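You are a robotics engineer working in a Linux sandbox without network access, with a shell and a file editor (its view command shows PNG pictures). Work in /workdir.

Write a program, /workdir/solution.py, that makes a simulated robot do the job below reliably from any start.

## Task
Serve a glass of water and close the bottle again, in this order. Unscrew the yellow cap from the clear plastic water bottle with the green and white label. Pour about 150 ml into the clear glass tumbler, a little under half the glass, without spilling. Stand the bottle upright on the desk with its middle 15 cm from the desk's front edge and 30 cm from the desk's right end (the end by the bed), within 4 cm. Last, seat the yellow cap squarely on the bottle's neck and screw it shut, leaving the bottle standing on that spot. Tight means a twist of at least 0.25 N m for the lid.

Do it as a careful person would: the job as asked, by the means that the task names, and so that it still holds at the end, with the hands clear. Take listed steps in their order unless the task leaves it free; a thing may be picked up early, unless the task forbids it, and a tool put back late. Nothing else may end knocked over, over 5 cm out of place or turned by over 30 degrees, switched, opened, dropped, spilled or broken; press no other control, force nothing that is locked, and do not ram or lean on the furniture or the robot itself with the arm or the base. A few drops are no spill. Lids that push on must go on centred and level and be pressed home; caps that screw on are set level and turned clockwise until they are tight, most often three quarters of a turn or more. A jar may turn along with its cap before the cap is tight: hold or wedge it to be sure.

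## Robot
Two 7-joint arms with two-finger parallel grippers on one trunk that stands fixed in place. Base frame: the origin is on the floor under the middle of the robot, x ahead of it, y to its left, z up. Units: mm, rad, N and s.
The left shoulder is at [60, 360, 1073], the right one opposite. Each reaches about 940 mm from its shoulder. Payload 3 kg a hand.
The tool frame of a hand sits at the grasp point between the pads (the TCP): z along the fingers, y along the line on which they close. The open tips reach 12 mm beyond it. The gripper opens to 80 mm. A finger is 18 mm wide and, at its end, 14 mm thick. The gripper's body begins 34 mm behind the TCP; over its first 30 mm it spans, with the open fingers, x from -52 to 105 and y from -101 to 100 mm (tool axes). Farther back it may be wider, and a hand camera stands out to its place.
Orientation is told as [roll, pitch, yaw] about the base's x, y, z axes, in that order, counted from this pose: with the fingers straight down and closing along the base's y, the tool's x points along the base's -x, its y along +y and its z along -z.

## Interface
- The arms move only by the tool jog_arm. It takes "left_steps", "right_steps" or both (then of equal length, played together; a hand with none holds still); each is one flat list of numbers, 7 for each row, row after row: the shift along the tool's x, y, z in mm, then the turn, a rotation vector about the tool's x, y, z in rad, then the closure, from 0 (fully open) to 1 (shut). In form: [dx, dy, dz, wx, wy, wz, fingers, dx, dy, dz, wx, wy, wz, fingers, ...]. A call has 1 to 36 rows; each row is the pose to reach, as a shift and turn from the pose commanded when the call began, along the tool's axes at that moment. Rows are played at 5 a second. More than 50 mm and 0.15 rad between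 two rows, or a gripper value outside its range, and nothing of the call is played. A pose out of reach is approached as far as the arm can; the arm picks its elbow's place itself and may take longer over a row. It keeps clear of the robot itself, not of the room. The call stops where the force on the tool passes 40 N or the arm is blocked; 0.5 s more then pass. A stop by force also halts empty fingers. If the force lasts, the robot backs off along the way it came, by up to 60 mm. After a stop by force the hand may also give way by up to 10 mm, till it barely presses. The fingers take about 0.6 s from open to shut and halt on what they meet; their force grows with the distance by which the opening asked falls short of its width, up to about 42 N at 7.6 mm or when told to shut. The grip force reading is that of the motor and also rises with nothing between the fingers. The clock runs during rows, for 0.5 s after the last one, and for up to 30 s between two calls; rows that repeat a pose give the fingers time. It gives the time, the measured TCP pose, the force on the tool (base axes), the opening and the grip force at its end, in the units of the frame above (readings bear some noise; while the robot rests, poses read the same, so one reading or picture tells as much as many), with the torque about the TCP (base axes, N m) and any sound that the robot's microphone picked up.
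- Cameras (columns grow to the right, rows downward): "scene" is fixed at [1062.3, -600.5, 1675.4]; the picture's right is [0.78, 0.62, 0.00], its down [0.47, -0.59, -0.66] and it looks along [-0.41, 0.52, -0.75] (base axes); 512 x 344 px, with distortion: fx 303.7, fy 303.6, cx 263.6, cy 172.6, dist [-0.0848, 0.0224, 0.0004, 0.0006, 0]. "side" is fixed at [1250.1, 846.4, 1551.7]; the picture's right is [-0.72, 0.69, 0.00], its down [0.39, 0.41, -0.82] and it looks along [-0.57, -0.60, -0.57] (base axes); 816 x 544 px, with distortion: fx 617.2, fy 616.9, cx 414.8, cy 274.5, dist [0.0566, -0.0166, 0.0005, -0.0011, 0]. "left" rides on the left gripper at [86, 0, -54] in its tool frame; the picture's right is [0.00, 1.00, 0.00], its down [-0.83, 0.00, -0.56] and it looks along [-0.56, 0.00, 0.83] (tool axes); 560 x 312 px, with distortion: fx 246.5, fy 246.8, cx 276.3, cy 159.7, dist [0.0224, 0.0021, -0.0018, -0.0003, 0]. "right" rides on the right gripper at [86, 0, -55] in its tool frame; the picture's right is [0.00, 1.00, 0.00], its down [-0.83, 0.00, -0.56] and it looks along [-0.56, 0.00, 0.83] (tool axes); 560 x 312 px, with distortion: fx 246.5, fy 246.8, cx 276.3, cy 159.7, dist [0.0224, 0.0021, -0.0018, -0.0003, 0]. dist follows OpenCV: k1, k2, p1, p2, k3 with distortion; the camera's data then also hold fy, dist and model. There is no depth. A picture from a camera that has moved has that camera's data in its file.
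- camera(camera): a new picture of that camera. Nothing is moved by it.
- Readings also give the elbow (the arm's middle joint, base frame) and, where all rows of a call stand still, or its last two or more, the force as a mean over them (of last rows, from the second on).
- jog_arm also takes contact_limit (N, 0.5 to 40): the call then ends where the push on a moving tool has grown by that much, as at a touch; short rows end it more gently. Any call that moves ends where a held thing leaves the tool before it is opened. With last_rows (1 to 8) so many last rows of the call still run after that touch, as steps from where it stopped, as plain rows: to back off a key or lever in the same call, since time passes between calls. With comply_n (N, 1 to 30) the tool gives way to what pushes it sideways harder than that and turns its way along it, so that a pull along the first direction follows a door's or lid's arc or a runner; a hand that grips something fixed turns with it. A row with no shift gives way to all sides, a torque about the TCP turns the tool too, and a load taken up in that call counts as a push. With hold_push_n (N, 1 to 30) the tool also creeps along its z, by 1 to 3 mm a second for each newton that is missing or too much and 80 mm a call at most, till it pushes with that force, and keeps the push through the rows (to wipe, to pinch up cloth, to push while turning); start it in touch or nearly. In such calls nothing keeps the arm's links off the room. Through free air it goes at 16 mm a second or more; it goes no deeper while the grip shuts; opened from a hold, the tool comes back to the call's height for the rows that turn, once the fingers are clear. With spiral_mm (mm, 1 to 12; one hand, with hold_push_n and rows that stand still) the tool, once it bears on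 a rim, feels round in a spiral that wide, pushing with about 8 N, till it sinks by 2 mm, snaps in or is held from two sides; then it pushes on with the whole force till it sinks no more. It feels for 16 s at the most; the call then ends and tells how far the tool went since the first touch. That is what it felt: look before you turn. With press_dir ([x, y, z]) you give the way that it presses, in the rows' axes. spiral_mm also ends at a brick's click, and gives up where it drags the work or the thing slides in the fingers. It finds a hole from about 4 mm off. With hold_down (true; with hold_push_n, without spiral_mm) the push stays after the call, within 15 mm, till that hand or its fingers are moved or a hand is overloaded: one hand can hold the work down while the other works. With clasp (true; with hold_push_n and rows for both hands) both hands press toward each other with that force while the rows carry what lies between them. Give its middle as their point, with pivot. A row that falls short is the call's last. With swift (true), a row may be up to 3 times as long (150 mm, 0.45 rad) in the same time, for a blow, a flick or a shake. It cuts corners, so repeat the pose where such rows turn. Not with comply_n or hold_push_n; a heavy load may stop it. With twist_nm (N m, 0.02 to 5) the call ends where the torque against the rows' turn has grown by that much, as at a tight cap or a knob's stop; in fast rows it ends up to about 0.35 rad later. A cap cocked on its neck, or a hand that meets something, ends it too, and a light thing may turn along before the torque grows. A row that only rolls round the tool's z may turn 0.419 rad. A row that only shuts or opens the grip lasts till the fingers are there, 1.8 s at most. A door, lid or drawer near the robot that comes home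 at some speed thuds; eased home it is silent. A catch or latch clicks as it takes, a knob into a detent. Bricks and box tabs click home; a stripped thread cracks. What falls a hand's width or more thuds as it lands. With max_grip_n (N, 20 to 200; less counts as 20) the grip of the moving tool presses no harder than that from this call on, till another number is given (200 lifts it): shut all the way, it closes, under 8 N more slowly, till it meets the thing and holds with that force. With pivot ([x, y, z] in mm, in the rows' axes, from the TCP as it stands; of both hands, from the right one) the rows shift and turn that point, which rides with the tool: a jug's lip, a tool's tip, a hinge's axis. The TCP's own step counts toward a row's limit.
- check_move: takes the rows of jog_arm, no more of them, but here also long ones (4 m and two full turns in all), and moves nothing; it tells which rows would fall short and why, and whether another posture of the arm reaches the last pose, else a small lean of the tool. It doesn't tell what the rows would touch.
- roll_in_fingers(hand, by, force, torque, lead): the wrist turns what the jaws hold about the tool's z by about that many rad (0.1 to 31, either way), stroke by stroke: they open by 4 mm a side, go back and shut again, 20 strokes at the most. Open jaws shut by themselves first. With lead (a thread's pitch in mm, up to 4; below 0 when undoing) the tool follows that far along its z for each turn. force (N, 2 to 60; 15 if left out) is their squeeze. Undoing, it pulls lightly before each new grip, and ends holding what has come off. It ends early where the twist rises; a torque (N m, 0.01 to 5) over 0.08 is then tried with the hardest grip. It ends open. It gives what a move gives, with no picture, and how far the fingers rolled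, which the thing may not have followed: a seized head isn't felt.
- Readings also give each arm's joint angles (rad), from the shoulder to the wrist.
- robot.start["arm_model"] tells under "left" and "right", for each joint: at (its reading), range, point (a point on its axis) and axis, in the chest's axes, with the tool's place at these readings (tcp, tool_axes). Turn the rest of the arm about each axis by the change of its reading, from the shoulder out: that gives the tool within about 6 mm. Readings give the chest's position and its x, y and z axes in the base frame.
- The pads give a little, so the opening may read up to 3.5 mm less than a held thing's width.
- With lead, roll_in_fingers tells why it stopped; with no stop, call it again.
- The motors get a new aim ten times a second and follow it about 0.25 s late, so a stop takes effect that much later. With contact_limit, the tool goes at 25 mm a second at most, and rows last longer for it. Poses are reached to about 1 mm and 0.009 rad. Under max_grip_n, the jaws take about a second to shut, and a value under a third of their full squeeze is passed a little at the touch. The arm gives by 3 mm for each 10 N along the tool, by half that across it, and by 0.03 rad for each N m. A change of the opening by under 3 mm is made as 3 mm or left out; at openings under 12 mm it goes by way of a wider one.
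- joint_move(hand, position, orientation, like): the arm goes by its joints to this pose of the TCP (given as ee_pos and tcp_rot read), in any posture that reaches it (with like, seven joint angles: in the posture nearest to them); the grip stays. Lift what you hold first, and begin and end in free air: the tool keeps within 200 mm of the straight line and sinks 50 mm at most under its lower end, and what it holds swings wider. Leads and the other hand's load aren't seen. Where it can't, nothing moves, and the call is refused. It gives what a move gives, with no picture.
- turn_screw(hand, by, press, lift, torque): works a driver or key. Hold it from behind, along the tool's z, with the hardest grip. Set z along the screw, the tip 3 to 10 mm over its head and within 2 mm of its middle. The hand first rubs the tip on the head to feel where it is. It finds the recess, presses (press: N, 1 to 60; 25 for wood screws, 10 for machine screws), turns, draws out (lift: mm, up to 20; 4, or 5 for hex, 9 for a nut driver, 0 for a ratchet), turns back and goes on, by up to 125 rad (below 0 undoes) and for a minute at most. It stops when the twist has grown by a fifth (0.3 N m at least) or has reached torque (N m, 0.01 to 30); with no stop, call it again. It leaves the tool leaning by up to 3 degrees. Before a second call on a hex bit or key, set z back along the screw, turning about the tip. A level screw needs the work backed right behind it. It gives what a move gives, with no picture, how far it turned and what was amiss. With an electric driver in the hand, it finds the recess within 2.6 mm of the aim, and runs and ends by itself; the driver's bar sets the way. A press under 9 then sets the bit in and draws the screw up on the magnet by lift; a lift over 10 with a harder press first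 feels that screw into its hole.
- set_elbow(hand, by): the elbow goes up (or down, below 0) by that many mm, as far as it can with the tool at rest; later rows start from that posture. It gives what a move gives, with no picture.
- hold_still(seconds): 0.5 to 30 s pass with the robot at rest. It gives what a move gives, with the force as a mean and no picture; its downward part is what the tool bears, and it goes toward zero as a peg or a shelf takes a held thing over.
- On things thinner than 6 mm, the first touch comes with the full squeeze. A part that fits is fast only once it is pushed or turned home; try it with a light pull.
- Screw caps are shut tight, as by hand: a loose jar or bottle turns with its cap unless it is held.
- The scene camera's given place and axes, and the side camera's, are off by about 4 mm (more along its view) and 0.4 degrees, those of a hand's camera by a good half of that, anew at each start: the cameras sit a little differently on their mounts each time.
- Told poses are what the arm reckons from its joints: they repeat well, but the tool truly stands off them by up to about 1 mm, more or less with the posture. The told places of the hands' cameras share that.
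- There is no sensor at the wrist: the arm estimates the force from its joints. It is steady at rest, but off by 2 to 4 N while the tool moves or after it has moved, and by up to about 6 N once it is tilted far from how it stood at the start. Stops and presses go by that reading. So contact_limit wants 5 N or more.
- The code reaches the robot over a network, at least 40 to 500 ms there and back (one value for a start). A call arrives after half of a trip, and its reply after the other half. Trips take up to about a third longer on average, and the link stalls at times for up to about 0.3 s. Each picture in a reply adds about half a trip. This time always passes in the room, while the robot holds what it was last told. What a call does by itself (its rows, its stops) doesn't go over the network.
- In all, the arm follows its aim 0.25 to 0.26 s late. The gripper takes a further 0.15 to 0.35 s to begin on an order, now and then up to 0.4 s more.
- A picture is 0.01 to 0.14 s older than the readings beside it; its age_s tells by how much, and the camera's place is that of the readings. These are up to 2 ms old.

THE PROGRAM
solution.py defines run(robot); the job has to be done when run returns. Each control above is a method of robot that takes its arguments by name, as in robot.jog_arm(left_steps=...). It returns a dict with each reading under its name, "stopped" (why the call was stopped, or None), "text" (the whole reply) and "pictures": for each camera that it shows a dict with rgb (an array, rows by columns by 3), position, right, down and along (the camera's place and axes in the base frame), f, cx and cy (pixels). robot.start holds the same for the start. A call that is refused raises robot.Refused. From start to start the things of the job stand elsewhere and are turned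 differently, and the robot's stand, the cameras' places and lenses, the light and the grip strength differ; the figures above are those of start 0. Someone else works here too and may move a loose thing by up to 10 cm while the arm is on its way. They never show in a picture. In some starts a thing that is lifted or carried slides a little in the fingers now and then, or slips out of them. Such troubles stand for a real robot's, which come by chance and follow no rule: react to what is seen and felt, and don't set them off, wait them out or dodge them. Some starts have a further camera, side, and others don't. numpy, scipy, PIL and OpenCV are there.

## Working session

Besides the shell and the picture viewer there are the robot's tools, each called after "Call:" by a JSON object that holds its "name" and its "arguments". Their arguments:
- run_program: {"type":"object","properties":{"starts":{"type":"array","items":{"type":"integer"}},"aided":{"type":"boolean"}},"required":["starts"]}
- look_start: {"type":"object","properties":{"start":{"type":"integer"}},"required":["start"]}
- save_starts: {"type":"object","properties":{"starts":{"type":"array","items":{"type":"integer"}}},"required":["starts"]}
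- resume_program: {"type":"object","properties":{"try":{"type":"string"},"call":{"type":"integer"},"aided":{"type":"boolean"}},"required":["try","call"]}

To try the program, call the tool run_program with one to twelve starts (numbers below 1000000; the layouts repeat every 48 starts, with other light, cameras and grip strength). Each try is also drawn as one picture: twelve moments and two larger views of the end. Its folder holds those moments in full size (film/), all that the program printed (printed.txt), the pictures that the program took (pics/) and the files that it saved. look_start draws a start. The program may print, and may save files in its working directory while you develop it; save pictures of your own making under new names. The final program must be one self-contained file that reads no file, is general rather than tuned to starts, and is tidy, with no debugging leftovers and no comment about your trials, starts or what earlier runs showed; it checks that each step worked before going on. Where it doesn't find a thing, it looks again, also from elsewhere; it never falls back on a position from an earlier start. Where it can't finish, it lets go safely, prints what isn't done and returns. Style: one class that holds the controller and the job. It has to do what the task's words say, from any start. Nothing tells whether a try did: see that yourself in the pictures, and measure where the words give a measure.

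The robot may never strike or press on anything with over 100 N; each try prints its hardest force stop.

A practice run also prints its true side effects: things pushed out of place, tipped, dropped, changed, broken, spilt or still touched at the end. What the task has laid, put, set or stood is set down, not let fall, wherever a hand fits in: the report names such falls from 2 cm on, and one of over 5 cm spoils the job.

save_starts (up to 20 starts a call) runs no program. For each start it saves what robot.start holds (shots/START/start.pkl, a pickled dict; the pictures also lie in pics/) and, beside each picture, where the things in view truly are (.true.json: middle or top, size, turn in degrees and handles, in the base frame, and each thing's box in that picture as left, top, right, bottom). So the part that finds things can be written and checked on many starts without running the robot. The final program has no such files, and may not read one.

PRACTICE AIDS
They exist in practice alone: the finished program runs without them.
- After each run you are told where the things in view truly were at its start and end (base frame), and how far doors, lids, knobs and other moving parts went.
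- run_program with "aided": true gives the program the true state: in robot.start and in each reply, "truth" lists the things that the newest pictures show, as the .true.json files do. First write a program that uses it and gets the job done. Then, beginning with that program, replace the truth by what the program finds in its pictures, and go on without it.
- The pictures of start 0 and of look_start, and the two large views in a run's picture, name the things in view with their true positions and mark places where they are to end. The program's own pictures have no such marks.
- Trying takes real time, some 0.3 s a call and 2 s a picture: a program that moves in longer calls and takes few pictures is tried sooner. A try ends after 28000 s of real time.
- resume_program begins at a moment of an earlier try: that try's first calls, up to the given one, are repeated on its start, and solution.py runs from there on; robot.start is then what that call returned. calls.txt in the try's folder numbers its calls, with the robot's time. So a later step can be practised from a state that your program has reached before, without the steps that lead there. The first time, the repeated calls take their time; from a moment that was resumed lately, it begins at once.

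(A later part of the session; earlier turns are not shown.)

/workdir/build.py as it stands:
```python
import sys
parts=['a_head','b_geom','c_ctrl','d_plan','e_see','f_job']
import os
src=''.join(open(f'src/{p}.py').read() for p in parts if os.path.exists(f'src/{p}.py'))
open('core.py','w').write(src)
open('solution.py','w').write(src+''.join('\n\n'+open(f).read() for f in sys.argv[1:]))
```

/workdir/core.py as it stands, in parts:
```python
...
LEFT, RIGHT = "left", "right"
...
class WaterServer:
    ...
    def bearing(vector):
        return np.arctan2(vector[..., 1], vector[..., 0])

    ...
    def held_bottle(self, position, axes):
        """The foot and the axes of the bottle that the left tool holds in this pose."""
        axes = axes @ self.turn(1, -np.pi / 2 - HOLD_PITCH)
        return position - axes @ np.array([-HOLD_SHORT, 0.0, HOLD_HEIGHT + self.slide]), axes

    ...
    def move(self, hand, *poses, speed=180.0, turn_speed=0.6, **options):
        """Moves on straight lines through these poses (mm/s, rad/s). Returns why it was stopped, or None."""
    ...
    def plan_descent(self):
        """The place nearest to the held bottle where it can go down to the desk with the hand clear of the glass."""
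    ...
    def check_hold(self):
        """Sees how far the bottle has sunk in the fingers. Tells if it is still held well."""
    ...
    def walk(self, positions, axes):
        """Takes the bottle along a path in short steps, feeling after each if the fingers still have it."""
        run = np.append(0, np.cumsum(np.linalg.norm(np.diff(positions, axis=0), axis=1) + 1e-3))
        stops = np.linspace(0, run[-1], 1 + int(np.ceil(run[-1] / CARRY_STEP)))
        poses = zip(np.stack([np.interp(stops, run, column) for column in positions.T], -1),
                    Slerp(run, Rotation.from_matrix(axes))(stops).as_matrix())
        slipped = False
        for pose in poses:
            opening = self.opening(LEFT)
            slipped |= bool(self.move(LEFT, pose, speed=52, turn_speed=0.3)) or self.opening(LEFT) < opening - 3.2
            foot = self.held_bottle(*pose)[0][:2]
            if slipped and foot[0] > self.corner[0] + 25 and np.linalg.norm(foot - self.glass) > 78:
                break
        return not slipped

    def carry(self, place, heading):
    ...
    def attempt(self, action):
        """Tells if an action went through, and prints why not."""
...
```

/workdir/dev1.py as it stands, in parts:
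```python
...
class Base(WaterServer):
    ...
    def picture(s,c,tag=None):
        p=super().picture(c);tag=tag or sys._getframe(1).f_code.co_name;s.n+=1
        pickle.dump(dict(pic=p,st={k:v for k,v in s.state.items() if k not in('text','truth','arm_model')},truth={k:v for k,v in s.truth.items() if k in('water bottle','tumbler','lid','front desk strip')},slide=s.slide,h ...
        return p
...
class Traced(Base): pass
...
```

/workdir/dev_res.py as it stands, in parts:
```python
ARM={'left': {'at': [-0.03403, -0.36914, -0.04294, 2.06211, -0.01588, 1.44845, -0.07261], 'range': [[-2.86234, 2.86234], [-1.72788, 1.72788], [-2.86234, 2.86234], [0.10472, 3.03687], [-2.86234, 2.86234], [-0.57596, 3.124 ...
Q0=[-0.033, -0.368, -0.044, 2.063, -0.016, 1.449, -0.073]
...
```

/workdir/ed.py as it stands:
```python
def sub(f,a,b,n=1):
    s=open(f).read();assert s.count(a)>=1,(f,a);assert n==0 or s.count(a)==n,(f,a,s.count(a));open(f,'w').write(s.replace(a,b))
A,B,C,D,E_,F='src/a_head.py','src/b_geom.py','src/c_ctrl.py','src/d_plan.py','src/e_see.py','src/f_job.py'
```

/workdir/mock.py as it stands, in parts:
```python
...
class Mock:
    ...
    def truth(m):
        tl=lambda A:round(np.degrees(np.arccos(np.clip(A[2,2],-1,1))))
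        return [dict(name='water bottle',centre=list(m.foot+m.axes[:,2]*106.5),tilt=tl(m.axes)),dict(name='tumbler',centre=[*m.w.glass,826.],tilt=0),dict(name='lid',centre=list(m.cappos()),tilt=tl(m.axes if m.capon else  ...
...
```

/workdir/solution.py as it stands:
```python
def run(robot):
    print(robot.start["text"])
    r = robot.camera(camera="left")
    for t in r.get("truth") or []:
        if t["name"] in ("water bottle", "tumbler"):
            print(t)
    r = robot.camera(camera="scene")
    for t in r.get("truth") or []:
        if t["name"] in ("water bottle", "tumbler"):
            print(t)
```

```bash
cd /workdir && cp final_v3.py solution.py; ls -d runs/*/log.txt | wc -l; ls -d runs/02[2-8]*/log.txt | head -3; grep -h "sight_held_bottle" runs/02[2-6]*/log.txt | head -90; grep -n "def plan_route" -A42 src/d_plan.py; grep -n "def plan_descent" -A22 src/d_plan.py
```

```text
83
runs/024_start56/log.txt
runs/024_start86/log.txt
runs/024_start92/log.txt
  #10 sight_held_bottle -> ([ 5.8 -0.3  2.6], 0.89) open 57.7 true [ 1.7 -1.4  0. ] 0
  #12 sight_held_bottle -> ([ 5.8 -0.6  1.4], 0.78) open 57.1 true [ 1.9 -0.2 -1.3] 0
    #18 sight_held_bottle -> ([ 5.8 -0.   1.4], 0.78) open 57.1 true [ 1.8 -1.2 -0.7] 1
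  #20 sight_held_bottle -> ([ 5.8 -2.   2.3], 0.61) open 57.1 true [ 2.1 -0.9 -1.5] 60
  #40 sight_held_bottle -> ([5.8 0.3 0.5], 0.79) open 57.1 true [ 2.5 -0.7 -1.1] 0
    #41 sight_held_bottle -> ([ 5.8 -1.2 -0. ], 0.74) open 57.1 true [ 2.4 -1.2 -2.5] 1
    #44 sight_held_bottle -> ([6.  0.6 4. ], 0.79) open 56.8 true [ 2.2 -1.5  1. ] 0
  #10 sight_held_bottle -> ([ 4.8 -0.5  1.5], 0.88) open 56.5 true [-5.2  0.6 -0.2] 0
  #12 sight_held_bottle -> ([ 4.7 -0.9  1.5], 0.91) open 56.5 true [-4.7 -0.1 -0.4] 0
      #21 sight_held_bottle -> ([ 7.  -1.7  1.8], 0.76) open 56.8 true [ 3.8 -0.4  0.3] 0
    #23 sight_held_bottle -> ([ 7.  -1.8  1.6], 0.44) open 56.5 true [ 3.6 -1.2 -0.2] 0
  #25 sight_held_bottle -> ([ 7.1 -0.8  1.3], 0.70) open 56.8 true [ 3.7 -0.1  0.2] 60
  #46 sight_held_bottle -> ([7.  0.1 0.7], 0.45) open 56.5 true [ 3.9  0.1 -0.4] 1
    #47 sight_held_bottle -> ([ 7.   0.2 -0.1], 0.75) open 56.5 true [ 3.8 -0.2 -0.4] 2
      #51 sight_held_bottle -> ([5.  0.  2.6], 0.91) open 56.8 true [-5.  -0.1  0.7] 1
    #52 sight_held_bottle -> ([ 5.  -0.8  2. ], 0.91) open 56.5 true [-4.8 -0.4  0.6] 1
    #55 sight_held_bottle -> ([4.5 0.7 3.1], 0.91) open 56.5 true [-5.2  0.6  1.2] 0
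  #11 sight_held_bottle -> ([ 5.8  1.5 -0.7], 0.93) open 58.4 true [2.9 0.2 0.1] 1
  #13 sight_held_bottle -> ([ 5.8  1.3 -0.7], 0.91) open 58.2 true [ 2.8 -0.1 -0. ] 1
    #19 sight_held_bottle -> ([ 5.8  2.6 -0.3], 0.73) open 56.6 true [-0.2  0.3 -0.4] 0
  #32 sight_held_bottle -> ([ 7.  -2.1 -1.8], 0.92) open 59.3 true [ 3.5 -0.1 -0.9] 0
    #34 sight_held_bottle -> ([ 7.  -1.8 -1.6], 0.95) open 58.4 true [ 3.7  0.2 -1.1] 0
  #10 sight_held_bottle -> ([ 4.9 -1.3  0.1], 0.90) open 57.9 true [-3.   0.1  0.3] 1
  #12 sight_held_bottle -> ([ 4.9 -1.4 -0.1], 0.91) open 57.9 true [-2.8  0.6  0. ] 1
    #18 sight_held_bottle -> ([ 4.9 -0.4 -0.1], 0.87) open 57.9 true [-3.   0.5 -0.1] 0
  #20 sight_held_bottle -> ([ 5.  -2.2 -0. ], 0.62) open 58.0 true [-1.9  0.2 -0.1] 60
  #40 sight_held_bottle -> ([ 4.9  0.  -0. ], 0.86) open 57.8 true [-3.1 -0.2 -0.1] 0
    #41 sight_held_bottle -> ([ 5.  -0.7 -0.3], 0.88) open 57.8 true [-2.3  0.4 -0.2] 1
    #44 sight_held_bottle -> ([ 4.9 -0.3 -2. ], 0.92) open 58.0 true [-2.7  0.5 -1. ] 0
  #10 sight_held_bottle -> ([ 5.4 -0.2  0.6], 0.90) open 57.9 true [-0.7 -0.6  0. ] 0
  #12 sight_held_bottle -> ([5.4 0.1 1.2], 0.87) open 57.8 true [-1.3 -0.2 -0.4] 0
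      #21 sight_held_bottle -> ([7.6 2.9 0.9], 0.69) open 58.1 true [ 0.1 -0.5  0.2] 1
    #23 sight_held_bottle -> ([7.6 2.7 1. ], 0.58) open 58.0 true [-0.3 -1.  -0.3] 1
  #25 sight_held_bottle -> ([ 7.6 -2.9  0.2], 0.79) open 58.2 true [-0.  -0.5 -0.7] 60
  #45 sight_held_bottle -> ([7.6 1.3 0.3], 0.68) open 58.0 true [ 0.3 -0.2  0.2] 1
    #46 sight_held_bottle -> ([ 7.6  0.1 -0. ], 0.69) open 58.0 true [ 0.1 -0.5  0.2] 1
      #50 sight_held_bottle -> ([ 5.2 -0.2  1.2], 0.87) open 58.4 true [-0.5 -0.9  0.4] 0
    #51 sight_held_bottle -> ([ 5.2 -0.6  1.2], 0.87) open 57.8 true [-1.2 -0.6 -0.3] 1
    #54 sight_held_bottle -> ([5.3 0.4 1.4], 0.90) open 57.8 true [-0.7  0.1  0.6] 0
  #10 sight_held_bottle -> ([ 5.8 -2.7  1.6], 0.92) open 57.3 true [-5.3 -0.2  0.4] 0
    #14 sight_held_bottle -> ([ 7.2 -2.6  0.5], 0.94) open 56.0 true [-4.3 -0.4 -0.3] 0
  #16 sight_held_bottle -> ([ 7.2 -2.3  0.4], 0.96) open 56.0 true [-3.9  0.1 -0.6] 1
    #22 sight_held_bottle -> ([ 7.2  0.4 -0.3], 0.94) open 55.5 true [-3.9 -0.4 -1.1] 1
  #24 sight_held_bottle -> ([ 7.3 -0.7 -0.7], 0.78) open 55.6 true [-3.4  0.3 -0.9] 60
  #46 sight_held_bottle -> ([ 7.2  1.5 -0.1], 0.92) open 55.5 true [-3.5  1.1 -0.8] 1
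    #47 sight_held_bottle -> ([ 7.2 -0.5 -1.2], 0.96) open 55.5 true [-3.3 -0.2 -2. ] 1
    #50 sight_held_bottle -> ([4.9 0.6 0.9], 0.96) open 56.6 true [-4.1  0.1  0.2] 0
  #10 sight_held_bottle -> ([ 5.6 -1.7 -0.1], 0.89) open 57.8 true [0.4 0.1 0.1] 1
  #12 sight_held_bottle -> ([ 5.6 -1.1 -0.3], 0.92) open 57.4 true [ 0.5  1.  -0.2] 0
    #19 sight_held_bottle -> ([ 5.5 -0.7  0.1], 0.87) open 57.4 true [ 0.2  0.4 -0.3] 0
  #21 sight_held_bottle -> ([ 5.6 -0.2 -1.2], 0.62) open 57.4 true [ 0.5  0.4 -0.3] 60
  #42 sight_held_bottle -> ([ 5.5 -0.4  0.4], 0.87) open 57.4 true [ 0.9  0.1 -0.1] 0
    #43 sight_held_bottle -> ([ 5.6 -0.6  0. ], 0.94) open 57.4 true [ 0.4 -0.  -0.5] 0
    #46 sight_held_bottle -> ([ 6.  -0.2  0.7], 0.96) open 57.4 true [-0.2  0.3  0.7] 0
  #10 sight_held_bottle -> ([ 7.8 -0.1 -3.4], 0.94) open 58.8 true [ 5.1 -0.2  0.1] 0
  #12 sight_held_bottle -> ([ 7.8 -0.3 -3.5], 0.94) open 58.4 true [ 5.3  0.4 -0.4] 0
  #30 sight_held_bottle -> ([ 5.4  0.5 -3.7], 0.94) open 58.6 true [ 4.9 -0.5 -0. ] 0
    #32 sight_held_bottle -> ([ 5.4  0.6 -3.3], 0.94) open 58.6 true [ 4.7 -0.4 -0. ] 0
  #34 sight_held_bottle -> ([ 5.4 -1.1 -3.1], 0.73) open 58.8 true [ 4.8 -0.5 -0. ] 60
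  #57 sight_held_bottle -> ([ 5.4  0.8 -3.7], 0.94) open 58.4 true [ 4.9 -0.3 -0.5] 0
    #58 sight_held_bottle -> ([ 5.4 -0.8 -3.6], 0.95) open 58.4 true [ 4.2 -0.5 -1. ] 0
    #61 sight_held_bottle -> ([ 5.4  0.  -3.1], 0.95) open 58.4 true [ 4.7 -0.   0.6] 0
  #10 sight_held_bottle -> ([6.5 0.8 2.7], 0.94) open 58.4 true [-1.7 -0.   1.3] 0
  #12 sight_held_bottle -> ([6.4 1.4 2.2], 0.97) open 58.4 true [-0.8  0.3  0.9] 0
    #18 sight_held_bottle -> ([6.4 0.4 2.2], 0.90) open 58.4 true [-1.2  0.4  1.1] 0
  #20 sight_held_bottle -> ([ 6.5 -0.7 -1. ], 0.62) open 58.4 true [ 0.  -0.  -0.5] 59
  #42 sight_held_bottle -> ([ 6.5  1.7 -2.2], 0.79) open 57.8 true [ 0.4  1.1 -1.2] 2
    #45 sight_held_bottle -> ([ 4.7 -0.8  1.6], 0.91) open 58.1 true [-1.2  0.1  0.9] 0
      #48 sight_held_bottle -> ([ 5.7 -1.5  1.4], 0.91) open 58.1 true [-0.6  0.4  0.6] 0
    #49 sight_held_bottle -> ([ 5.8 -1.2 -2.7], 0.94) open 57.1 true [ 0.2  0.3 -3.4] 1
    #52 sight_held_bottle -> ([5.  0.5 1.5], 0.96) open 57.4 true [-0.6 -0.4  0.8] 0
  #10 sight_held_bottle -> ([ 8.  -0.9  0.2], 0.92) open 57.3 true [-1.2 -0.3  0.2] 0
  #12 sight_held_bottle -> ([7.9 0.7 0.8], 0.89) open 56.9 true [-0.5  0.3  0.1] 0
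    #18 sight_held_bottle -> ([ 7.9 -0.2 -0.7], 0.80) open 56.9 true [-0.9 -0.2 -1. ] 0
  #20 sight_held_bottle -> ([ 8.  -2.2  1.3], 0.62) open 56.9 true [-0.8 -0.8  0. ] 60
  #40 sight_held_bottle -> ([ 7.9 -0.   0.2], 0.77) open 56.9 true [-0.5  0.2 -0.8] 0
    #41 sight_held_bottle -> ([ 7.9 -0.6  0.8], 0.93) open 56.9 true [-0.8 -0.5  0.4] 0
    #44 sight_held_bottle -> ([ 6.   0.7 -0.8], 0.93) open 58.9 true [-1.   0.3 -0.5] 0
  #10 sight_held_bottle -> ([5.8 1.6 0. ], 0.91) open 58.4 true [1.8 0.2 0.7] 0
  #12 sight_held_bottle -> ([ 5.8  2.1 -2.5], 0.90) open 58.0 true [ 3.2  0.4 -1.5] 0
    #18 sight_held_bottle -> ([ 5.8  0.5 -2.5], 0.93) open 56.6 true [ 3.   0.6 -2. ] 1
  #20 sight_held_bottle -> ([ 5.8 -1.1 -2.1], 0.66) open 56.8 true [ 2.4  0.2 -1.6] 60
  #44 sight_held_bottle -> ([ 5.8  0.2 -2.5], 0.93) open 56.6 true [ 3.1  0.9 -2.4] 1
    #45 sight_held_bottle -> ([ 5.7  0.7 -2.6], 0.94) open 56.6 true [ 3.1  0.  -2.5] 1
    #48 sight_held_bottle -> ([ 4.6 -0.5 -1. ], 0.95) open 56.8 true [ 1.9  0.5 -1.1] 0
120:    def plan_route(self, place, heading):
121-        """The held bottle's way to a place, low and round the glass if it can: (positions, axes, postures)."""
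122-        start = self.held_bottle(*self.pose(LEFT))[0]
123-        skew = self.wrap(self.heading - self.heading_at(start[:2], 0))
124-        end_skew = self.wrap(heading - self.heading_at(place, 0))
125-        ring = np.concatenate([self.glass + radius * self.way(np.arange(12) * np.pi / 6) for radius in (108, 150)])
126-        ring = ring[ring[:, 0] < self.corner[0] + FREE_DEPTH - 25]
127-        detours = [[]] + [[a] for a in ring] + [[a, b] for a in ring for b in ring if 40 < np.linalg.norm(a - b) < 160]
128-        routes, lengths = map(np.array, zip(*[self.polyline([start[:2], *detour, place], 25)
129-                                              for detour in detours + [[]]]))
130-        lifts = np.append(np.full(len(detours), LOW_LIFT), HIGH_LIFT)
131-        headings = self.heading_at(routes, np.linspace(skew, end_skew, 25))
132-        positions, axes = self.upright_pose(routes, headings, lifts[:, None])
133-        room, postures = self.rate(LEFT, self.joints(LEFT), positions, axes, loaded=True)
134-        off_desk = np.maximum(self.corner[0] + 35 - routes[..., 0], 0).max(1)
135-        costs = lengths / 60 + lifts / 3 + off_desk / 2
136-        best = np.argmax(3 * np.minimum(room, 10) + 0.5 * np.minimum(room, 22) - costs)
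137-        if room[best] < 0:
138-            raise RuntimeError("there is no way to carry the bottle past the glass")
139-        return positions[best], axes[best], postures[best]
140-
141-    def plan_descent(self):
142-        """The place nearest to the held bottle where it can go down to the desk with the hand clear of the glass."""
143-        foot, axes = self.held_bottle(*self.pose(LEFT))
144-        lifts = (foot[2] - DESK_Z) * np.minimum(np.linspace(1.25, 0, 11), 1)
145-        feet = self.at_height(foot[:2], lifts)
146-        balls = (self.placed(BOTTLE_BALLS, feet, axes), self.placed(HAND_BALLS, *self.hold_pose(feet, axes)))
147-        if self.gap_to_glass(np.concatenate(balls, 1)).min() > 3:
148-            return foot[:2]
149-        places = self.grid(foot[:2], 100, 10.0)
150-        routes = foot[:2] + np.minimum(np.arange(1, 12) / 3, 1)[:, None] * (places[:, None] - foot[:2])
151-        poses = self.upright_pose(routes, np.full(routes.shape[:2], self.bearing(axes[:, 0])), lifts)
152-        room = self.rate(LEFT, self.joints(LEFT), *poses, loaded=True,
153-                         avoid=self.arm_balls(RIGHT, self.joints(RIGHT)))[0]
154-        costs = np.linalg.norm(places - foot[:2], axis=1) / 8 + np.maximum(self.corner[0] + 40 - places[:, 0], 0)
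155-        if self.cap is not None:
156-            costs += np.maximum(60 - np.linalg.norm(places - self.cap, axis=1), 0)
157-        return places[np.argmax(3 * np.minimum(room, 8) - costs)]
158-
159-    def plan_retreat(self):
160-        """The open left hand's way back and up, away from the standing bottle."""
161-        position, axes = self.pose(LEFT)
162-        back = np.append(-self.way(self.bearing(axes[:, 2])), 0)
141:    def plan_descent(self):
142-        """The place nearest to the held bottle where it can go down to the desk with the hand clear of the glass."""
143-        foot, axes = self.held_bottle(*self.pose(LEFT))
144-        lifts = (foot[2] - DESK_Z) * np.minimum(np.linspace(1.25, 0, 11), 1)
145-        feet = self.at_height(foot[:2], lifts)
146-        balls = (self.placed(BOTTLE_BALLS, feet, axes), self.placed(HAND_BALLS, *self.hold_pose(feet, axes)))
147-        if self.gap_to_glass(np.concatenate(balls, 1)).min() > 3:
148-            return foot[:2]
149-        places = self.grid(foot[:2], 100, 10.0)
150-        routes = foot[:2] + np.minimum(np.arange(1, 12) / 3, 1)[:, None] * (places[:, None] - foot[:2])
151-        poses = self.upright_pose(routes, np.full(routes.shape[:2], self.bearing(axes[:, 0])), lifts)
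152-        room = self.rate(LEFT, self.joints(LEFT), *poses, loaded=True,
153-                         avoid=self.arm_balls(RIGHT, self.joints(RIGHT)))[0]
154-        costs = np.linalg.norm(places - foot[:2], axis=1) / 8 + np.maximum(self.corner[0] + 40 - places[:, 0], 0)
155-        if self.cap is not None:
156-            costs += np.maximum(60 - np.linalg.norm(places - self.cap, axis=1), 0)
157-        return places[np.argmax(3 * np.minimum(room, 8) - costs)]
158-
159-    def plan_retreat(self):
160-        """The open left hand's way back and up, away from the standing bottle."""
161-        position, axes = self.pose(LEFT)
162-        back = np.append(-self.way(self.bearing(axes[:, 2])), 0)
163-        ways = [[(position + first * back + rise * UP, axes), (position + second * back + 130 * UP, axes),
```

```bash
cd /workdir && grep -n "def see_label" -A40 src/e_see.py; cat mock.py | head -150; cat mk.sh
```

```text
178:    def see_label(self, picture, feet, step, whole):
179-        """The one of these points at which the bottle's foot is, and how well its label shows there (0 to 1).
180-
181-        It goes by the label's green lower edge and, where the whole label is in view, by its top line and its sides.
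182-        """
183-        colours = self.log_colours(picture, dark=10)
184-        greenness = colours[..., 1] - np.maximum(colours[..., 0], colours[..., 2])
185-        band, line = np.clip((greenness - 0.06) / 0.35, 0, 1), np.clip(greenness / 0.15, 0, 1)
186-        front, ends = np.linspace(-0.9, 0.9, 21), np.array([-1, 1])
187-
188-        def score(feet, margin):
189-            shown = functools.partial(self.on_label, picture, feet=feet, shares=front, inset=0)
190-            lower = (shown(band, heights=LABEL_BOTTOM + margin) - shown(band, heights=LABEL_BOTTOM - margin)).mean(1)
191-            heights = LABEL_BOTTOM + np.array([2, 11, 20, 28, 36, 45] if whole else [2, 10, 14])[:, None, None]
192-            inner, outer = (shown(colours if whole else band, shares=ends, inset=inset, heights=heights)
193-                            for inset in (margin, -margin))
194-            if not whole:
195-                return (lower + (inner.max(0) - outer.max(0)).mean(1)) / 2
196-            under, on, over = (shown(line, heights=LABEL_TOP + offset) for offset in (-3, 0, 3))
197-            sides = np.tanh(np.linalg.norm(inner - outer, axis=-1) / 0.5).mean((0, 2))
198-            return 0.35 * lower + 0.3 * (on - np.maximum(under, over)).mean(1) + 0.35 * sides
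199-
200-        foot, clearness = self.search(lambda feet: score(feet, 1.6), feet, step, peaks=3)
201-        return self.search(lambda feet: score(feet, 0.7), self.grid(foot, 2.1 * step, step / 4), step / 4)[0], clearness
202-
203-    def far_wall(self, picture, first):
204-        """The glass's far wall, unrolled: a row for each of LEVELS, as bright as it would be in the first picture."""
205-        around = self.way(self.bearing(self.glass - picture["position"][:2]) + np.radians(np.linspace(-50, 50, 41)))
206-        radii = np.interp(LEVELS, [WELL_FLOOR, GLASS_HEIGHT], WELL_RADII)
207-        points = self.at_height(self.glass + radii[:, None, None] * around, LEVELS[:, None])
208-        colours = self.log_colours(picture)
209-        gain = np.median((colours - self.log_colours(first))[::4, ::4], axis=(0, 1))
210-        return self.sample(colours, self.project(picture, points)) - gain
211-
212-    @staticmethod
213-    def water_level(walls, last_level):
214-        """How high the water stands: up to there the far wall has changed over these pictures, and above it not."""
215-        changed = np.clip((np.linalg.norm(walls[-1] - np.array(walls[:-1]), axis=-1) - 0.04) / 0.08, 0, 1).mean(-1)
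216-        levels = LEVELS[(LEVELS > WELL_FLOOR) & (LEVELS < 70)]
217-        over, rise = LEVELS[:, None] - levels - 1, levels - max(last_level, WELL_FLOOR)
218-        wet, dry = (over <= 0) & (over > -4), (over > 0) * np.exp(-over / 8)
"""kinematic stand-in for the robot: checks flow, reach and clearances; no physics, no real pictures"""
import os, pickle, numpy as np, sys, time, traceback, importlib
from scipy.spatial.transform import Rotation
import core
from core import *
from offl import truth
class Refused(Exception): pass
def synth(i):
    r=np.random.default_rng(i)
    while True:
        c=np.array([r.choice([570,620,670.]),r.choice([-530,-480,-430.])]);b=c+[r.uniform(26,240),r.uniform(520,1015)];g=c+[r.uniform(30,260),r.uniform(150,830)]
        if np.linalg.norm(b-g)>125 and np.linalg.norm(g-c-[150,300])>98: return b,g,c
class Mock:
    Refused=Refused
    def __init__(m,i,events=None):
        m.start=pickle.load(open(f'shots/{i%48}/start.pkl','rb'));m.w=w=WaterServer(m)
        m.rng=np.random.default_rng(i+int(os.environ.get('SEED',0)));m.limp=False;m.bottle,w.glass,w.corner=truth(i) if i<48 else synth(i);m.bottle=m.bottle.astype(float)
        m.q={h:w.joints(h) for h in(LEFT,RIGHT)};m.cmd={h:w.pose(h) for h in m.q};m.open={h:80. for h in m.q}
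        m.off={h:w.pose(h)[0]-w.links(h,m.q[h])[3] for h in m.q}
        m.t=0;m.calls=0;m.foot=w.at_height(m.bottle,0);m.axes=np.eye(3);m.bh=LEFT;m.bheld=None;m.cheld=None;m.capon=True;m.cap=None;m.capaxes=np.eye(3)
        m.worst={};m.bias={h:m.rng.normal(0,2,3)*[1,1,0] for h in m.q};m.vol=0;m.onset=np.radians(77);m.events=events or {};m.notes=[]
        m.start.update(m.reply(None))
    def pose(m,h):
        f,_,_,t=m.w.links(h,m.q[h]);return t+m.off[h],f[6]
    def cappos(m): return m.foot+m.axes[:,2]*210 if m.capon else m.cap
    def truth(m):
        tl=lambda A:round(np.degrees(np.arccos(np.clip(A[2,2],-1,1))))
        return [dict(name='water bottle',centre=list(m.foot+m.axes[:,2]*106.5),tilt=tl(m.axes)),dict(name='tumbler',centre=[*m.w.glass,826.],tilt=0),dict(name='lid',centre=list(m.cappos()),tilt=tl(m.axes if m.capon else m.capaxes)),dict(name='front desk strip',top=[*(m.w.corner+[135,665]),780])]
    def reply(m,stop,**k):
        m.calls+=1;r=dict(stopped=stop,text=stop or '',t=round(m.t,1),truth=m.truth(),**k)
        for h in m.q:
            p,A=m.pose(h);r[h+'_ee_pos']=np.round(p,1).tolist();r[h+'_tcp_rot']=Rotation.from_matrix(A@FINGERS_DOWN).as_euler('xyz').tolist();r[h+'_joint angles']=m.q[h].tolist();r[h+'_grip_width']=m.open[h];r[h+'_finger_force']=0;r[h+'_contact_force']=[0,0,0];r[h+'_mean force']=[0,0,m.vol/102]
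        return r
    def note(m,k,v):
        if v<m.worst.get(k,(1e9,))[0]:
            f=sys._getframe();names=[]
            while f: names.append(f.f_code.co_name);f=f.f_back
            m.worst[k]=(round(float(v)),'<'.join([n for n in names if n not in('note','step','jog_arm','play','move','travel','glide','shift','serve','run','<module>','go','joint_move','swing','f')][:2]))
    def step(m,h):
        w=m.w;p,A=m.pose(h)
        if h==m.bh and m.bheld and not m.capon and not m.cheld and m.cap is not None: m.note('capnear',np.linalg.norm(m.cap[:2]-m.foot[:2]))
        if h==m.bh and m.bheld: m.foot=p+A@m.bheld[0];m.axes=A@m.bheld[1];m.axes[2,2]>.999 and m.note('bedge',m.foot[0]-w.corner[0])
        if h==RIGHT and m.cheld: m.cap=p+A@m.cheld[0];m.capaxes=A@m.cheld[1];m.note('capedge',(m.cap[:2]-w.corner).min());m.note('capglass',np.linalg.norm(m.cap[:2]-w.glass))
        B=w.arm_balls(h,m.q[h]);B[:,:3]+=m.off[h];o=RIGHT if h==LEFT else LEFT;O=w.arm_balls(o,m.q[o]);O[:,:3]+=m.off[o];bb=w.placed(BOTTLE_BALLS,m.foot,m.axes)
        m.note(h[0]+'desk',w.gap_to_desk(B));m.note(h[0]+'glass',w.gap_to_glass(B));m.note('arms',w.gap_between(B,O));m.note('bglass',w.gap_to_glass(bb))
        m.note(h[0]+'bottle',w.gap_between(np.delete(B,[28,29,30,31],0),bb))
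    def flow(m,dt):
        m.t+=dt;tilt=np.arccos(np.clip(m.axes[2,2],-1,1));eq=np.degrees(tilt-m.onset)*19
        if eq>m.vol and not m.capon: m.vol+=(eq-m.vol)*(1-np.exp(-dt/3.5))
    def fingers(m,h,c):
        p,A=m.pose(h);want=80*(1-c)
        if not m.bheld and abs(A[2,2])<.3 and p[2]<950: m.bh=h
        if h==m.bh:
            if m.limp and c>.9: return
            m.limp=False
            near=np.linalg.norm(np.cross(p-m.foot,m.axes[:,2]))<14
            if want<60 and (m.bheld or near): m.bheld=m.bheld or (A.T@(m.foot-p),A.T@m.axes);m.open[h]=58.;return
            if m.bheld: m.bheld=None;m.note('drop',780-m.foot[2]);m.foot[2]=780;m.axes=np.eye(3)
        if not(h==LEFT and not m.capon and False):
            near=np.linalg.norm(p-m.cappos())<15 and h==RIGHT
            if want<32 and near:
                if not m.capon: m.cheld=m.cheld or (A.T@(m.cap-p),A.T@m.capaxes)
                m.open[h]=30.7;return
            if h==RIGHT and m.cheld:
                m.cheld=None;m.note('capdrop',786.5-m.cap[2]);m.cap[2]=786.5
                if abs(m.capaxes[2,2])>.6: m.capaxes=np.diag([1.,1,1] if m.capaxes[2,2]>0 else [1.,-1,-1])
        m.open[h]=want
    def jog_arm(m,left_steps=None,right_steps=None,contact_limit=None,**k):
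        h=LEFT if left_steps else RIGHT;rows=np.array(left_steps or right_steps).reshape(-1,7);assert len(rows)<=36
        p0,A0=m.cmd[h];P=p0+rows[:,:3]@A0.T;AA=A0@Rotation.from_rotvec(rows[:,3:6]).as_matrix();pp,pa=p0,A0;stop=None
        for p,A in zip(P,AA):
            if np.linalg.norm(p-pp)>50.01 or Rotation.from_matrix(A@pa.T).magnitude()>.1501: raise Refused('row too long')
            pp,pa=p,A
        for n,(p,A,c) in enumerate(zip(P,AA,rows[:,6])):
            q,miss=m.w.follow(h,m.q[h],(p-m.off[h])[None,None],A[None,None]);m.q[h]=q[0,0];m.note(h[0]+'miss',-miss[0,0]);m.cmd[h]=(p,A);m.step(h);m.fingers(h,c);m.flow(.2)
            if contact_limit and (h==m.bh and m.bheld and m.foot[2]<779.5 or h==RIGHT and (p[2]<792.5 or m.cheld and np.linalg.norm(m.cap[:2]-m.foot[:2])<20 and m.cap[2]<993.5)): stop='the force on the tool changed by as much as was asked';break
            stop=m.event(h)
            if 'block' in m.events and m.calls>=m.events['block'] and n>=len(P)//2 and len(P)>5: m.events.pop('block');stop='the arm is blocked';m.notes.append(f'blocked {h} in '+'<'.join(f.name for f in traceback.extract_stack()[::-1][2:7] if f.name not in('f','move')))
            if stop: break
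        m.flow(.9);return m.reply(stop)
    def event(m,h):
        e=m.events
        if h==RIGHT and m.cheld and 'cap' in e:
            e['cap'][0]-=1
            if e['cap'][0]<0:
                _,d,flip=e.pop('cap');m.cheld=None;m.cap=np.append(m.cap[:2]+d,786.5);m.capaxes=np.diag([1.,flip,flip]);m.open[h]=5.;m.notes.append(f'cap fell at {m.cap[:2].round()}');return 'the held thing left the tool'
        if h==m.bh and m.bheld and 'bottle' in e and m.foot[2]>790 and m.axes[2,2]>.99:
            e['bottle']-=1
            if e['bottle']<0: e.pop('bottle');m.bheld=None;m.foot[2]=780;m.open[h]=51.;m.limp=True;m.notes.append('bottle fell')
        if h==m.bh and m.bheld and 'slide' in e and m.foot[2]>795 and m.axes[2,2]>.99:
            e['slide']-=1
            if e['slide']<0: e.pop('slide');m.bheld=(m.bheld[0]-7*m.bheld[1][:,2],m.bheld[1]);m.notes.append('slid')
        if h==m.bh and m.bheld and 'near' in e and m.foot[2]>795 and m.axes[2,2]>.99 and not m.capon and np.linalg.norm(m.foot[:2]-m.w.glass)<e['near'][0] and m.vol>=e['near'][1]:
            e.pop('near');m.bheld=(m.bheld[0]-7*m.bheld[1][:,2],m.bheld[1]);m.notes.append('slid')
        if h==m.bh and m.bheld and 'glass' in e:
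            e['glass'][0]-=1
            if e['glass'][0]<0:
                d=e.pop('glass')[1];g=m.w.glass+d
                if np.linalg.norm(g-m.foot[:2])>150 and 45<g[0]-m.w.corner[0]<240 and np.linalg.norm(g-m.w.corner-SPOT_FROM_CORNER)>100: m.w.glass=g;m.notes.append('glass moved')
    def joint_move(m,hand,position,orientation,like=None):
        A=Rotation.from_euler('xyz',orientation).as_matrix()@FINGERS_DOWN;p=np.array(position)
        q,miss=m.w.follow(hand,np.array(like),np.repeat((p-m.off[hand])[None,None],4,1),np.repeat(A[None,None],4,1));m.note('swingmiss',-miss[0,-1])
        q0=m.q[hand]
        for s in np.linspace(0,1,12): m.q[hand]=q0+s*(q[0,-1]-q0);m.step(hand)
        m.cmd[hand]=m.pose(hand);m.flow(5);return m.reply(None)
    def roll_in_fingers(m,hand,by,force=15,torque=None,lead=None):
        p,A=m.pose(hand);m.flow(25);m.note('capaim',-np.linalg.norm(p[:2]-m.foot[:2]))
        if by<0:
            m.cap=m.cappos();m.capon=False;m.cheld=(A.T@(m.cap-p),A.T);m.open[hand]=31.;goal=p+[0,0,8];dq=-1.9;why='it has come off its thread and is still held'
        else: m.cheld=None;m.capon=True;m.open[hand]=48.;goal=p-[0,0,3];dq=.6;why='the twist at the wrist rose to the torque asked for'
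        m.q[hand][6]+=dq;m.q[hand]=m.w.follow(hand,m.q[hand],(goal-m.off[hand])[None,None],m.pose(hand)[1][None,None])[0][0,0];m.cmd[hand]=m.pose(hand);m.step(hand)
        return m.reply(why,**{'fingers rolled':by*.5})
    def hold_still(m,seconds): m.flow(seconds+.85);return m.reply(None)
    def camera(m,camera):
        m.flow(.35);p,A=m.pose(camera if camera in m.q else RIGHT)
        pic=dict(rgb=np.zeros((8,8,3),np.uint8),position=p+A@[86,0,-55],right=A@[0,1,0],down=A@[-.83,0,-.56],along=A@[-.56,0,.83],f=246.5,cx=276.,cy=160.)
        pic['A']=A;pic['hand']=camera;pic['true']=pic['position'].copy();pic['position']=pic['position']+A@m.bias[camera];return dict(m.reply(None),pictures={camera:pic})

def seeing(m,cls):
    def vis(s,p,P):
        u,v=s.project(p,s.reflect(P))
        if not(8<u<552 and 8<v<304 and (s.reflect(P)-p['position'])@p['along']>20): return False
        if p['hand']==s.real(RIGHT):
            ray=P+np.linspace(0,1,40)[:,None]*(p['true']-P);ray=ray[np.linalg.norm(ray-P,axis=1)>45]
            if len(ray) and m.w.gap_between(np.column_stack([ray,np.zeros(len(ray))]),np.vstack([m.w.arm_balls(s.real(LEFT),m.q[s.real(LEFT)]),m.w.placed(BOTTLE_BALLS,m.foot,m.axes)]))<0: return False
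        return True
    def found(s,p,P,places,tol=5):
        x=s.reflect(P)[:2]+(p['position']-s.reflect(p['true']))[:2]+m.rng.normal(0,.4,2)
        return (x,.85) if vis(s,p,P) and np.linalg.norm(places[:,:2]-x,axis=1).min()<tol else (places[m.rng.integers(len(places)),:2],.2)
    class T(cls):
        def see_corner(s,p): return m.w.corner+6+m.rng.normal(0,3,2),.9
        def see_glass(s,ps,places):
            def one(p):
                x=s.reflect(m.w.glass)+(p['position']-s.reflect(p['true']))[:2]+m.rng.normal(0,.4,2);sh=np.mean([vis(s,p,P) for P in m.w.at_height(m.w.glass+38*m.w.way(np.arange(12)*np.pi/6),92)])
                return (x,.75*sh) if sh>.3 and np.linalg.norm(places-x,axis=1).min()<5 else (places[m.rng.integers(len(places))],.2)
            return max(map(one,ps),key=lambda r:r[1])
        def see_cap(s,p,places,bottom,top):
            c=m.cappos();return found(s,p,c,places) if (c[2]>900)==(bottom>100) and not m.cheld else (places[0],.1)
        def see_ring(s,p,g): return found(s,p,m.foot+m.axes[:,2]*201,g[None],20)
        def see_hollow(s,p,pl): return m.capaxes[2,2]<0
        def see_gap(s,p,pl): return 0. if m.capon else min(12,m.cap[2]-989.5) if m.cheld and np.linalg.norm(m.cap[:2]-m.foot[:2])<8 else 12.
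        def sight_held_bottle(s,*a):
            s.picture(LEFT);f,A=s.held_bottle(*s.pose(LEFT));d=(s.reflect(m.foot)-f)@A-[0,0,s.slide]+[6,(s.reflect(m.bias[s.real(LEFT)])-s.mount_error[LEFT,s.mirrored])[1],0];return d,.8 if abs(d[2])<12 else .2
        def see_label(s,p,feet,step,whole):
            x,c=found(s,p,m.foot+[0,0,65],feet);return np.append(x,780),c
        def far_wall(s,*a): return np.zeros((len(LEVELS),1,3))
        def water_level(s,*a): return np.interp(m.vol,[s.volume(h) for h in range(11,90)],range(11,90))+m.rng.normal(0,1) if m.vol>8 else 0.
        def picture(s,c,tag=None): return WaterServer.picture(s,c)
    return T
if __name__=='__main__':
#!/bin/bash
cd /workdir
OMP_NUM_THREADS=1 python3 mock.py "range(0,48,2)" "${1:-lambda i:{\}}" > /tmp/m1.txt 2>&1 & OMP_NUM_THREADS=1 python3 mock.py "range(1,48,2)" "${1:-lambda i:{\}}" > /tmp/m2.txt 2>&1; wait
sort -n /tmp/m1.txt /tmp/m2.txt | grep -v ' ok .*{}' | cut -c1-330; echo "clean: $(cat /tmp/m1.txt /tmp/m2.txt | grep -c ' ok .*{}')"
```

```bash
cd /workdir && python3 - <<'EOF'
from ed import *
sub(F,'''        slipped = False
        for pose in poses:
            opening = self.opening(LEFT)
            slipped |= bool(self.move(LEFT, pose, speed=52, turn_speed=0.3)) or self.opening(LEFT) < opening - 3.2
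            foot = self.held_bottle(*pose)[0][:2]
            if slipped and foot[0] > self.corner[0] + 25 and np.linalg.norm(foot - self.glass) > 78:
                break
        return not slipped
''','''        held, opening = True, self.opening(LEFT)
        for pose in poses:
            held &= not self.move(LEFT, pose, speed=52, turn_speed=0.3) and self.opening(LEFT) > opening - 3.2
            if held and abs(self.opening(LEFT) - opening) > 0.8:  # the bottle narrows above where it is gripped
                held, opening = self.check_hold(), self.opening(LEFT)
            foot = self.held_bottle(*pose)[0][:2]
            if not held and foot[0] > self.corner[0] + 25 and np.linalg.norm(foot - self.glass) > 78:
                break
        return held
''')
EOF
python3 build.py && ./mk.sh && ./mk.sh "lambda i:dict(bottle=3+i%9)"; cat lg.sh; cat runs/030_start168/pics/045_left.json | head -30
```

```text
19 ok t=224 calls=134 cpu=5 vol=146 off=2 {'arms': (8, 'jog<unscrew')} 
42 ok t=249 calls=150 cpu=4 vol=144 off=4 {'bedge': (-23, 'jog<walk')} 
clean: 46
8 ok t=250 calls=156 cpu=4 vol=144 off=32 {'lbottle': (-34, 'jog<walk')} bottle fell 
11 ok t=307 calls=184 cpu=6 vol=143 off=15 {'lbottle': (-34, 'jog<clear_left')} bottle fell Trouble: the bottle does not stand before the left hand. 
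19 ok t=239 calls=146 cpu=4 vol=137 off=2 {'arms': (8, 'jog<unscrew'), 'lbottle': (-9, 'jog<set_down')} bottle fell 
31 ok t=270 calls=166 cpu=5 vol=145 off=4 {'lbottle': (-7, 'jog<set_down')} bottle fell 
42 ok t=329 calls=197 cpu=6 vol=146 off=1 {'lbottle': (-28, 'jog<walk'), 'bedge': (-23, 'jog<walk')} bottle fell Trouble: the bottle does not stand before the left hand. 
clean: 43
#!/bin/bash
# compact log
for d in "$@"; do echo "=== $d"; sed 's/np.float64//g; s/stopped in row [0-9]* //; s/the force on the tool changed by as much as was asked/touch/' runs/$d/log.txt | grep -vE "plan_|water_level -> 0.00|-> True $|see_glass|park_right|clear_|^ *(find_glass|meter|set_down|pour|stand_on_spot|close_bottle|take_bottle|centre_over_cap|tighten|seat_cap|pick_cap) t=" | sed 's/^ *//' | cut -c1-170; done
{"position": [799.5, 236.9, 836.2], "right": [0.6939, 0.7201, 0.0041], "down": [-0.3196, 0.3028, 0.8978], "along": [0.6453, -0.6244, 0.4402], "f": 246.5, "cx": 276.3, "cy": 159.7, "fy": 246.8, "dist": [0.0224, 0.0021, -0.0018, -0.0003, 0], "model": "radial", "age_s": 0.04}
```

```bash
cd /workdir && head -2 dev_res.py > dev_res2.py && cat >> dev_res2.py <<'EOF'
def run(robot):
    robot.start.setdefault('arm_model',ARM)
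    s=Traced(robot)
    s.start_joints=np.array(Q0);s.corner=np.array([670.,-480]);s.glass=np.array([843.,-82]);s.cap=None
    f,A=s.held_bottle(*s.pose(LEFT));s.bottle=f[:2];s.heading=s.bearing(A[:,0]);s.holding=True;s.closure={LEFT:1.,RIGHT:0.}
    s.first_hold=np.array([6.0,0,0.])
    print('foot',f,'hold',s.check_hold(),s.slide,'descent',s.plan_descent())
    s.attempt(s.regrip)
    s.picture(LEFT);print(s.truth['water bottle'], s.opening(LEFT), s.bottle)
EOF
python3 build.py dev1.py dev_res2.py
```

```text
(no output)
```

Call:
{"name": "resume_program", "arguments": {"try": "030_start168", "call": 40, "aided": true}}

```text
start 168: the program crashed; ended at 58 s after 0 calls; force stops 0; side effects: water is still touched; picture: runs/037_start168/film.png
truly, at the start (base frame, mm): water bottle middle [849.0, 185.0, 886.0], turned -90.0 degrees; tumbler middle [843.0, -82.0, 826.0], turned -55.0 degrees; front desk strip top [805.0, 185.0, 780.0], turned -90.0 degrees; lid middle [849.0, 185.0, 990.0], turned -90.0 degrees
truly, at the end (base frame, mm): water bottle middle [850.0, 188.0, 886.0], turned -89.0 degrees; tumbler middle [843.0, -82.0, 826.0], turned -55.0 degrees; front desk strip top [805.0, 185.0, 780.0], turned -90.0 degrees; lid middle [850.0, 188.0, 990.0], turned -89.0 degrees; near power lead middle [1036.0, 203.0, 786.0]; crumpled plastic bag middle [1046.0, 188.0, 784.0], its own corners [[959.0, 290.0, 787.0], [969.0, 102.0, 780.0], [1130.0, 84.0, 781.0], [1128.0, 283.0, 780.0]], 80% lying open; near lead plug middle [1059.0, 183.0, 800.0], turned 35.0 degrees; near lead connector middle [1104.0, 218.0, 789.0], turned -174.0 degrees; small bubble wrap scrap middle [1115.0, 245.0, 798.0], its own corners [[1061.0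, 260.0, 790.0], [1096.0, 192.0, 809.0], [1168.0, 231.0, 787.0], [1131.0, 298.0, 783.0]], 95% lying open; near video lead plug middle [1137.0, 131.0, 788.0], turned 172.0 degrees; video lead middle [1107.0, 4.0, 784.0]; far lead connector middle [1149.0, 99.0, 789.0], turned 178.0 degrees; far video lead plug middle [1165.0, 283.0, 787.0], turned -22.0 degrees; large bubble wrap middle [1133.0, 389.0, 805.0], its own corners [[980.0, 503.0, 842.0], [954.0, 322.0, 820.0], [1281.0, 254.0, 830.0], [1315.0, 472.0, 838.0]], 86% lying open; top paper sheet middle [1139.0, -36.0, 806.0], its own corners [[1024.0, 51.0, 794.0], [1044.0, -144.0, 796.0], [1254.0, -122.0, 817.0], [1233.0, 73.0, 815.0]], 100% lying open; middle paper sheet middle [1140.0, -35.0, 806.0], its own corners [[1022.0, 48.0, 794.0], [1048.0, -146.0, 797.0], [1257.0, -117.0, 817.0], [1231.0, 77.0, 815.0]], 100% lying open
Traceback (most recent call last):
  File "solution.py", line 1658, in run
    s.start_joints=np.array(Q0);s.corner=np.array([670.,-480]);s.glass=np.array([843.,-82]);s.cap=None
                            ^^
NameError: name 'Q0' is not defined
```

Call:
{"name": "resume_program", "arguments": {"try": "030_start168", "call": 41, "aided": true}}

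```text
start 168: the program crashed; ended at 59 s after 0 calls; force stops 0; side effects: water is still touched; picture: runs/038_start168/film.png
truly, at the start (base frame, mm): water bottle middle [849.0, 185.0, 886.0], turned -90.0 degrees; tumbler middle [843.0, -82.0, 826.0], turned -55.0 degrees; front desk strip top [805.0, 185.0, 780.0], turned -90.0 degrees; lid middle [849.0, 185.0, 990.0], turned -90.0 degrees
truly, at the end (base frame, mm): water bottle middle [839.0, 171.0, 889.0], turned -89.0 degrees; tumbler middle [843.0, -82.0, 826.0], turned -55.0 degrees; front desk strip top [805.0, 185.0, 780.0], turned -90.0 degrees; lid middle [829.0, 156.0, 991.0], turned -89.0 degrees; near power lead middle [1036.0, 203.0, 786.0]; crumpled plastic bag middle [1046.0, 188.0, 784.0], its own corners [[959.0, 290.0, 787.0], [969.0, 102.0, 780.0], [1130.0, 84.0, 781.0], [1128.0, 283.0, 780.0]], 80% lying open; near lead plug middle [1059.0, 183.0, 800.0], turned 35.0 degrees; near lead connector middle [1104.0, 218.0, 789.0], turned -174.0 degrees; small bubble wrap scrap middle [1115.0, 245.0, 798.0], its own corners [[1061.0, 260.0, 790.0], [1096.0, 192.0, 809.0], [1168.0, 231.0, 787.0], [1131.0, 298.0, 783.0]], 95% lying open; near video lead plug middle [1137.0, 131.0, 788.0], turned 172.0 degrees; video lead middle [1107.0, 4.0, 784.0]; far lead connector middle [1149.0, 99.0, 789.0], turned 178.0 degrees; far video lead plug middle [1165.0, 283.0, 787.0], turned -22.0 degrees; top paper sheet middle [1139.0, -36.0, 806.0], its own corners [[1024.0, 51.0, 794.0], [1044.0, -144.0, 796.0], [1254.0, -122.0, 817.0], [1233.0, 73.0, 815.0]], 100% lying open; bottom paper sheet middle [1138.0, -37.0, 805.0], its own corners [[1026.0, 53.0, 794.0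], [1039.0, -142.0, 795.0], [1250.0, -128.0, 816.0], [1236.0, 68.0, 815.0]], 100% lying open; middle paper sheet middle [1140.0, -35.0, 806.0], its own corners [[1022.0, 48.0, 794.0], [1048.0, -146.0, 797.0], [1257.0, -117.0, 817.0], [1231.0, 77.0, 815.0]], 100% lying open
Traceback (most recent call last):
  File "solution.py", line 1658, in run
    s.start_joints=np.array(Q0);s.corner=np.array([670.,-480]);s.glass=np.array([843.,-82]);s.cap=None
                            ^^
NameError: name 'Q0' is not defined
```

Call:
{"name": "resume_program", "arguments": {"try": "030_start168", "call": 42, "aided": true}}

```text
start 168: the program crashed; ended at 61 s after 0 calls; force stops 0; side effects: water is still touched; picture: runs/039_start168/film.png
truly, at the start (base frame, mm): water bottle middle [849.0, 185.0, 886.0], turned -90.0 degrees; tumbler middle [843.0, -82.0, 826.0], turned -55.0 degrees; front desk strip top [805.0, 185.0, 780.0], turned -90.0 degrees; lid middle [849.0, 185.0, 990.0], turned -90.0 degrees
truly, at the end (base frame, mm): water bottle middle [828.0, 154.0, 888.0], turned -91.0 degrees; tumbler middle [843.0, -82.0, 826.0], turned -55.0 degrees; front desk strip top [805.0, 185.0, 780.0], turned -90.0 degrees; lid middle [806.0, 124.0, 984.0], turned -91.0 degrees; near power lead middle [1036.0, 203.0, 786.0]; crumpled plastic bag middle [1046.0, 188.0, 784.0], its own corners [[959.0, 290.0, 787.0], [969.0, 102.0, 780.0], [1130.0, 84.0, 781.0], [1128.0, 283.0, 780.0]], 80% lying open; near lead plug middle [1059.0, 183.0, 800.0], turned 35.0 degrees; near lead connector middle [1104.0, 218.0, 789.0], turned -174.0 degrees; small bubble wrap scrap middle [1115.0, 245.0, 798.0], its own corners [[1061.0, 260.0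, 790.0], [1096.0, 192.0, 809.0], [1168.0, 231.0, 787.0], [1131.0, 298.0, 783.0]], 95% lying open; near video lead plug middle [1137.0, 131.0, 788.0], turned 172.0 degrees; video lead middle [1107.0, 4.0, 784.0]; far lead connector middle [1149.0, 99.0, 789.0], turned 178.0 degrees; top paper sheet middle [1139.0, -36.0, 806.0], its own corners [[1024.0, 51.0, 794.0], [1044.0, -144.0, 796.0], [1254.0, -122.0, 817.0], [1233.0, 73.0, 815.0]], 100% lying open; bottom paper sheet middle [1138.0, -37.0, 805.0], its own corners [[1026.0, 53.0, 794.0], [1039.0, -142.0, 795.0], [1250.0, -128.0, 816.0], [1236.0, 68.0, 815.0]], 100% lying open; middle paper sheet middle [1140.0, -35.0, 806.0], its own corners [[1022.0, 48.0, 794.0], [1048.0, -146.0, 797.0], [1257.0, -117.0, 817.0], [1231.0, 77.0, 815.0]], 100% lying open; far video lead plug middle [1165.0, 283.0, 787.0], turned -22.0 degrees
Traceback (most recent call last):
  File "solution.py", line 1658, in run
    s.start_joints=np.array(Q0);s.corner=np.array([670.,-480]);s.glass=np.array([843.,-82]);s.cap=None
                            ^^
NameError: name 'Q0' is not defined
```

```bash
cd /workdir && (grep '^Q0' dev_res.py; cat dev_res2.py) > /tmp/x && mv /tmp/x dev_res2.py && python3 build.py dev1.py dev_res2.py && python3 -c "
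import runpy; d=runpy.run_path('solution.py'); print(d['Q0'], list(d['ARM']))"
```

```text
[-0.033, -0.368, -0.044, 2.063, -0.016, 1.449, -0.073] ['left', 'right']
```

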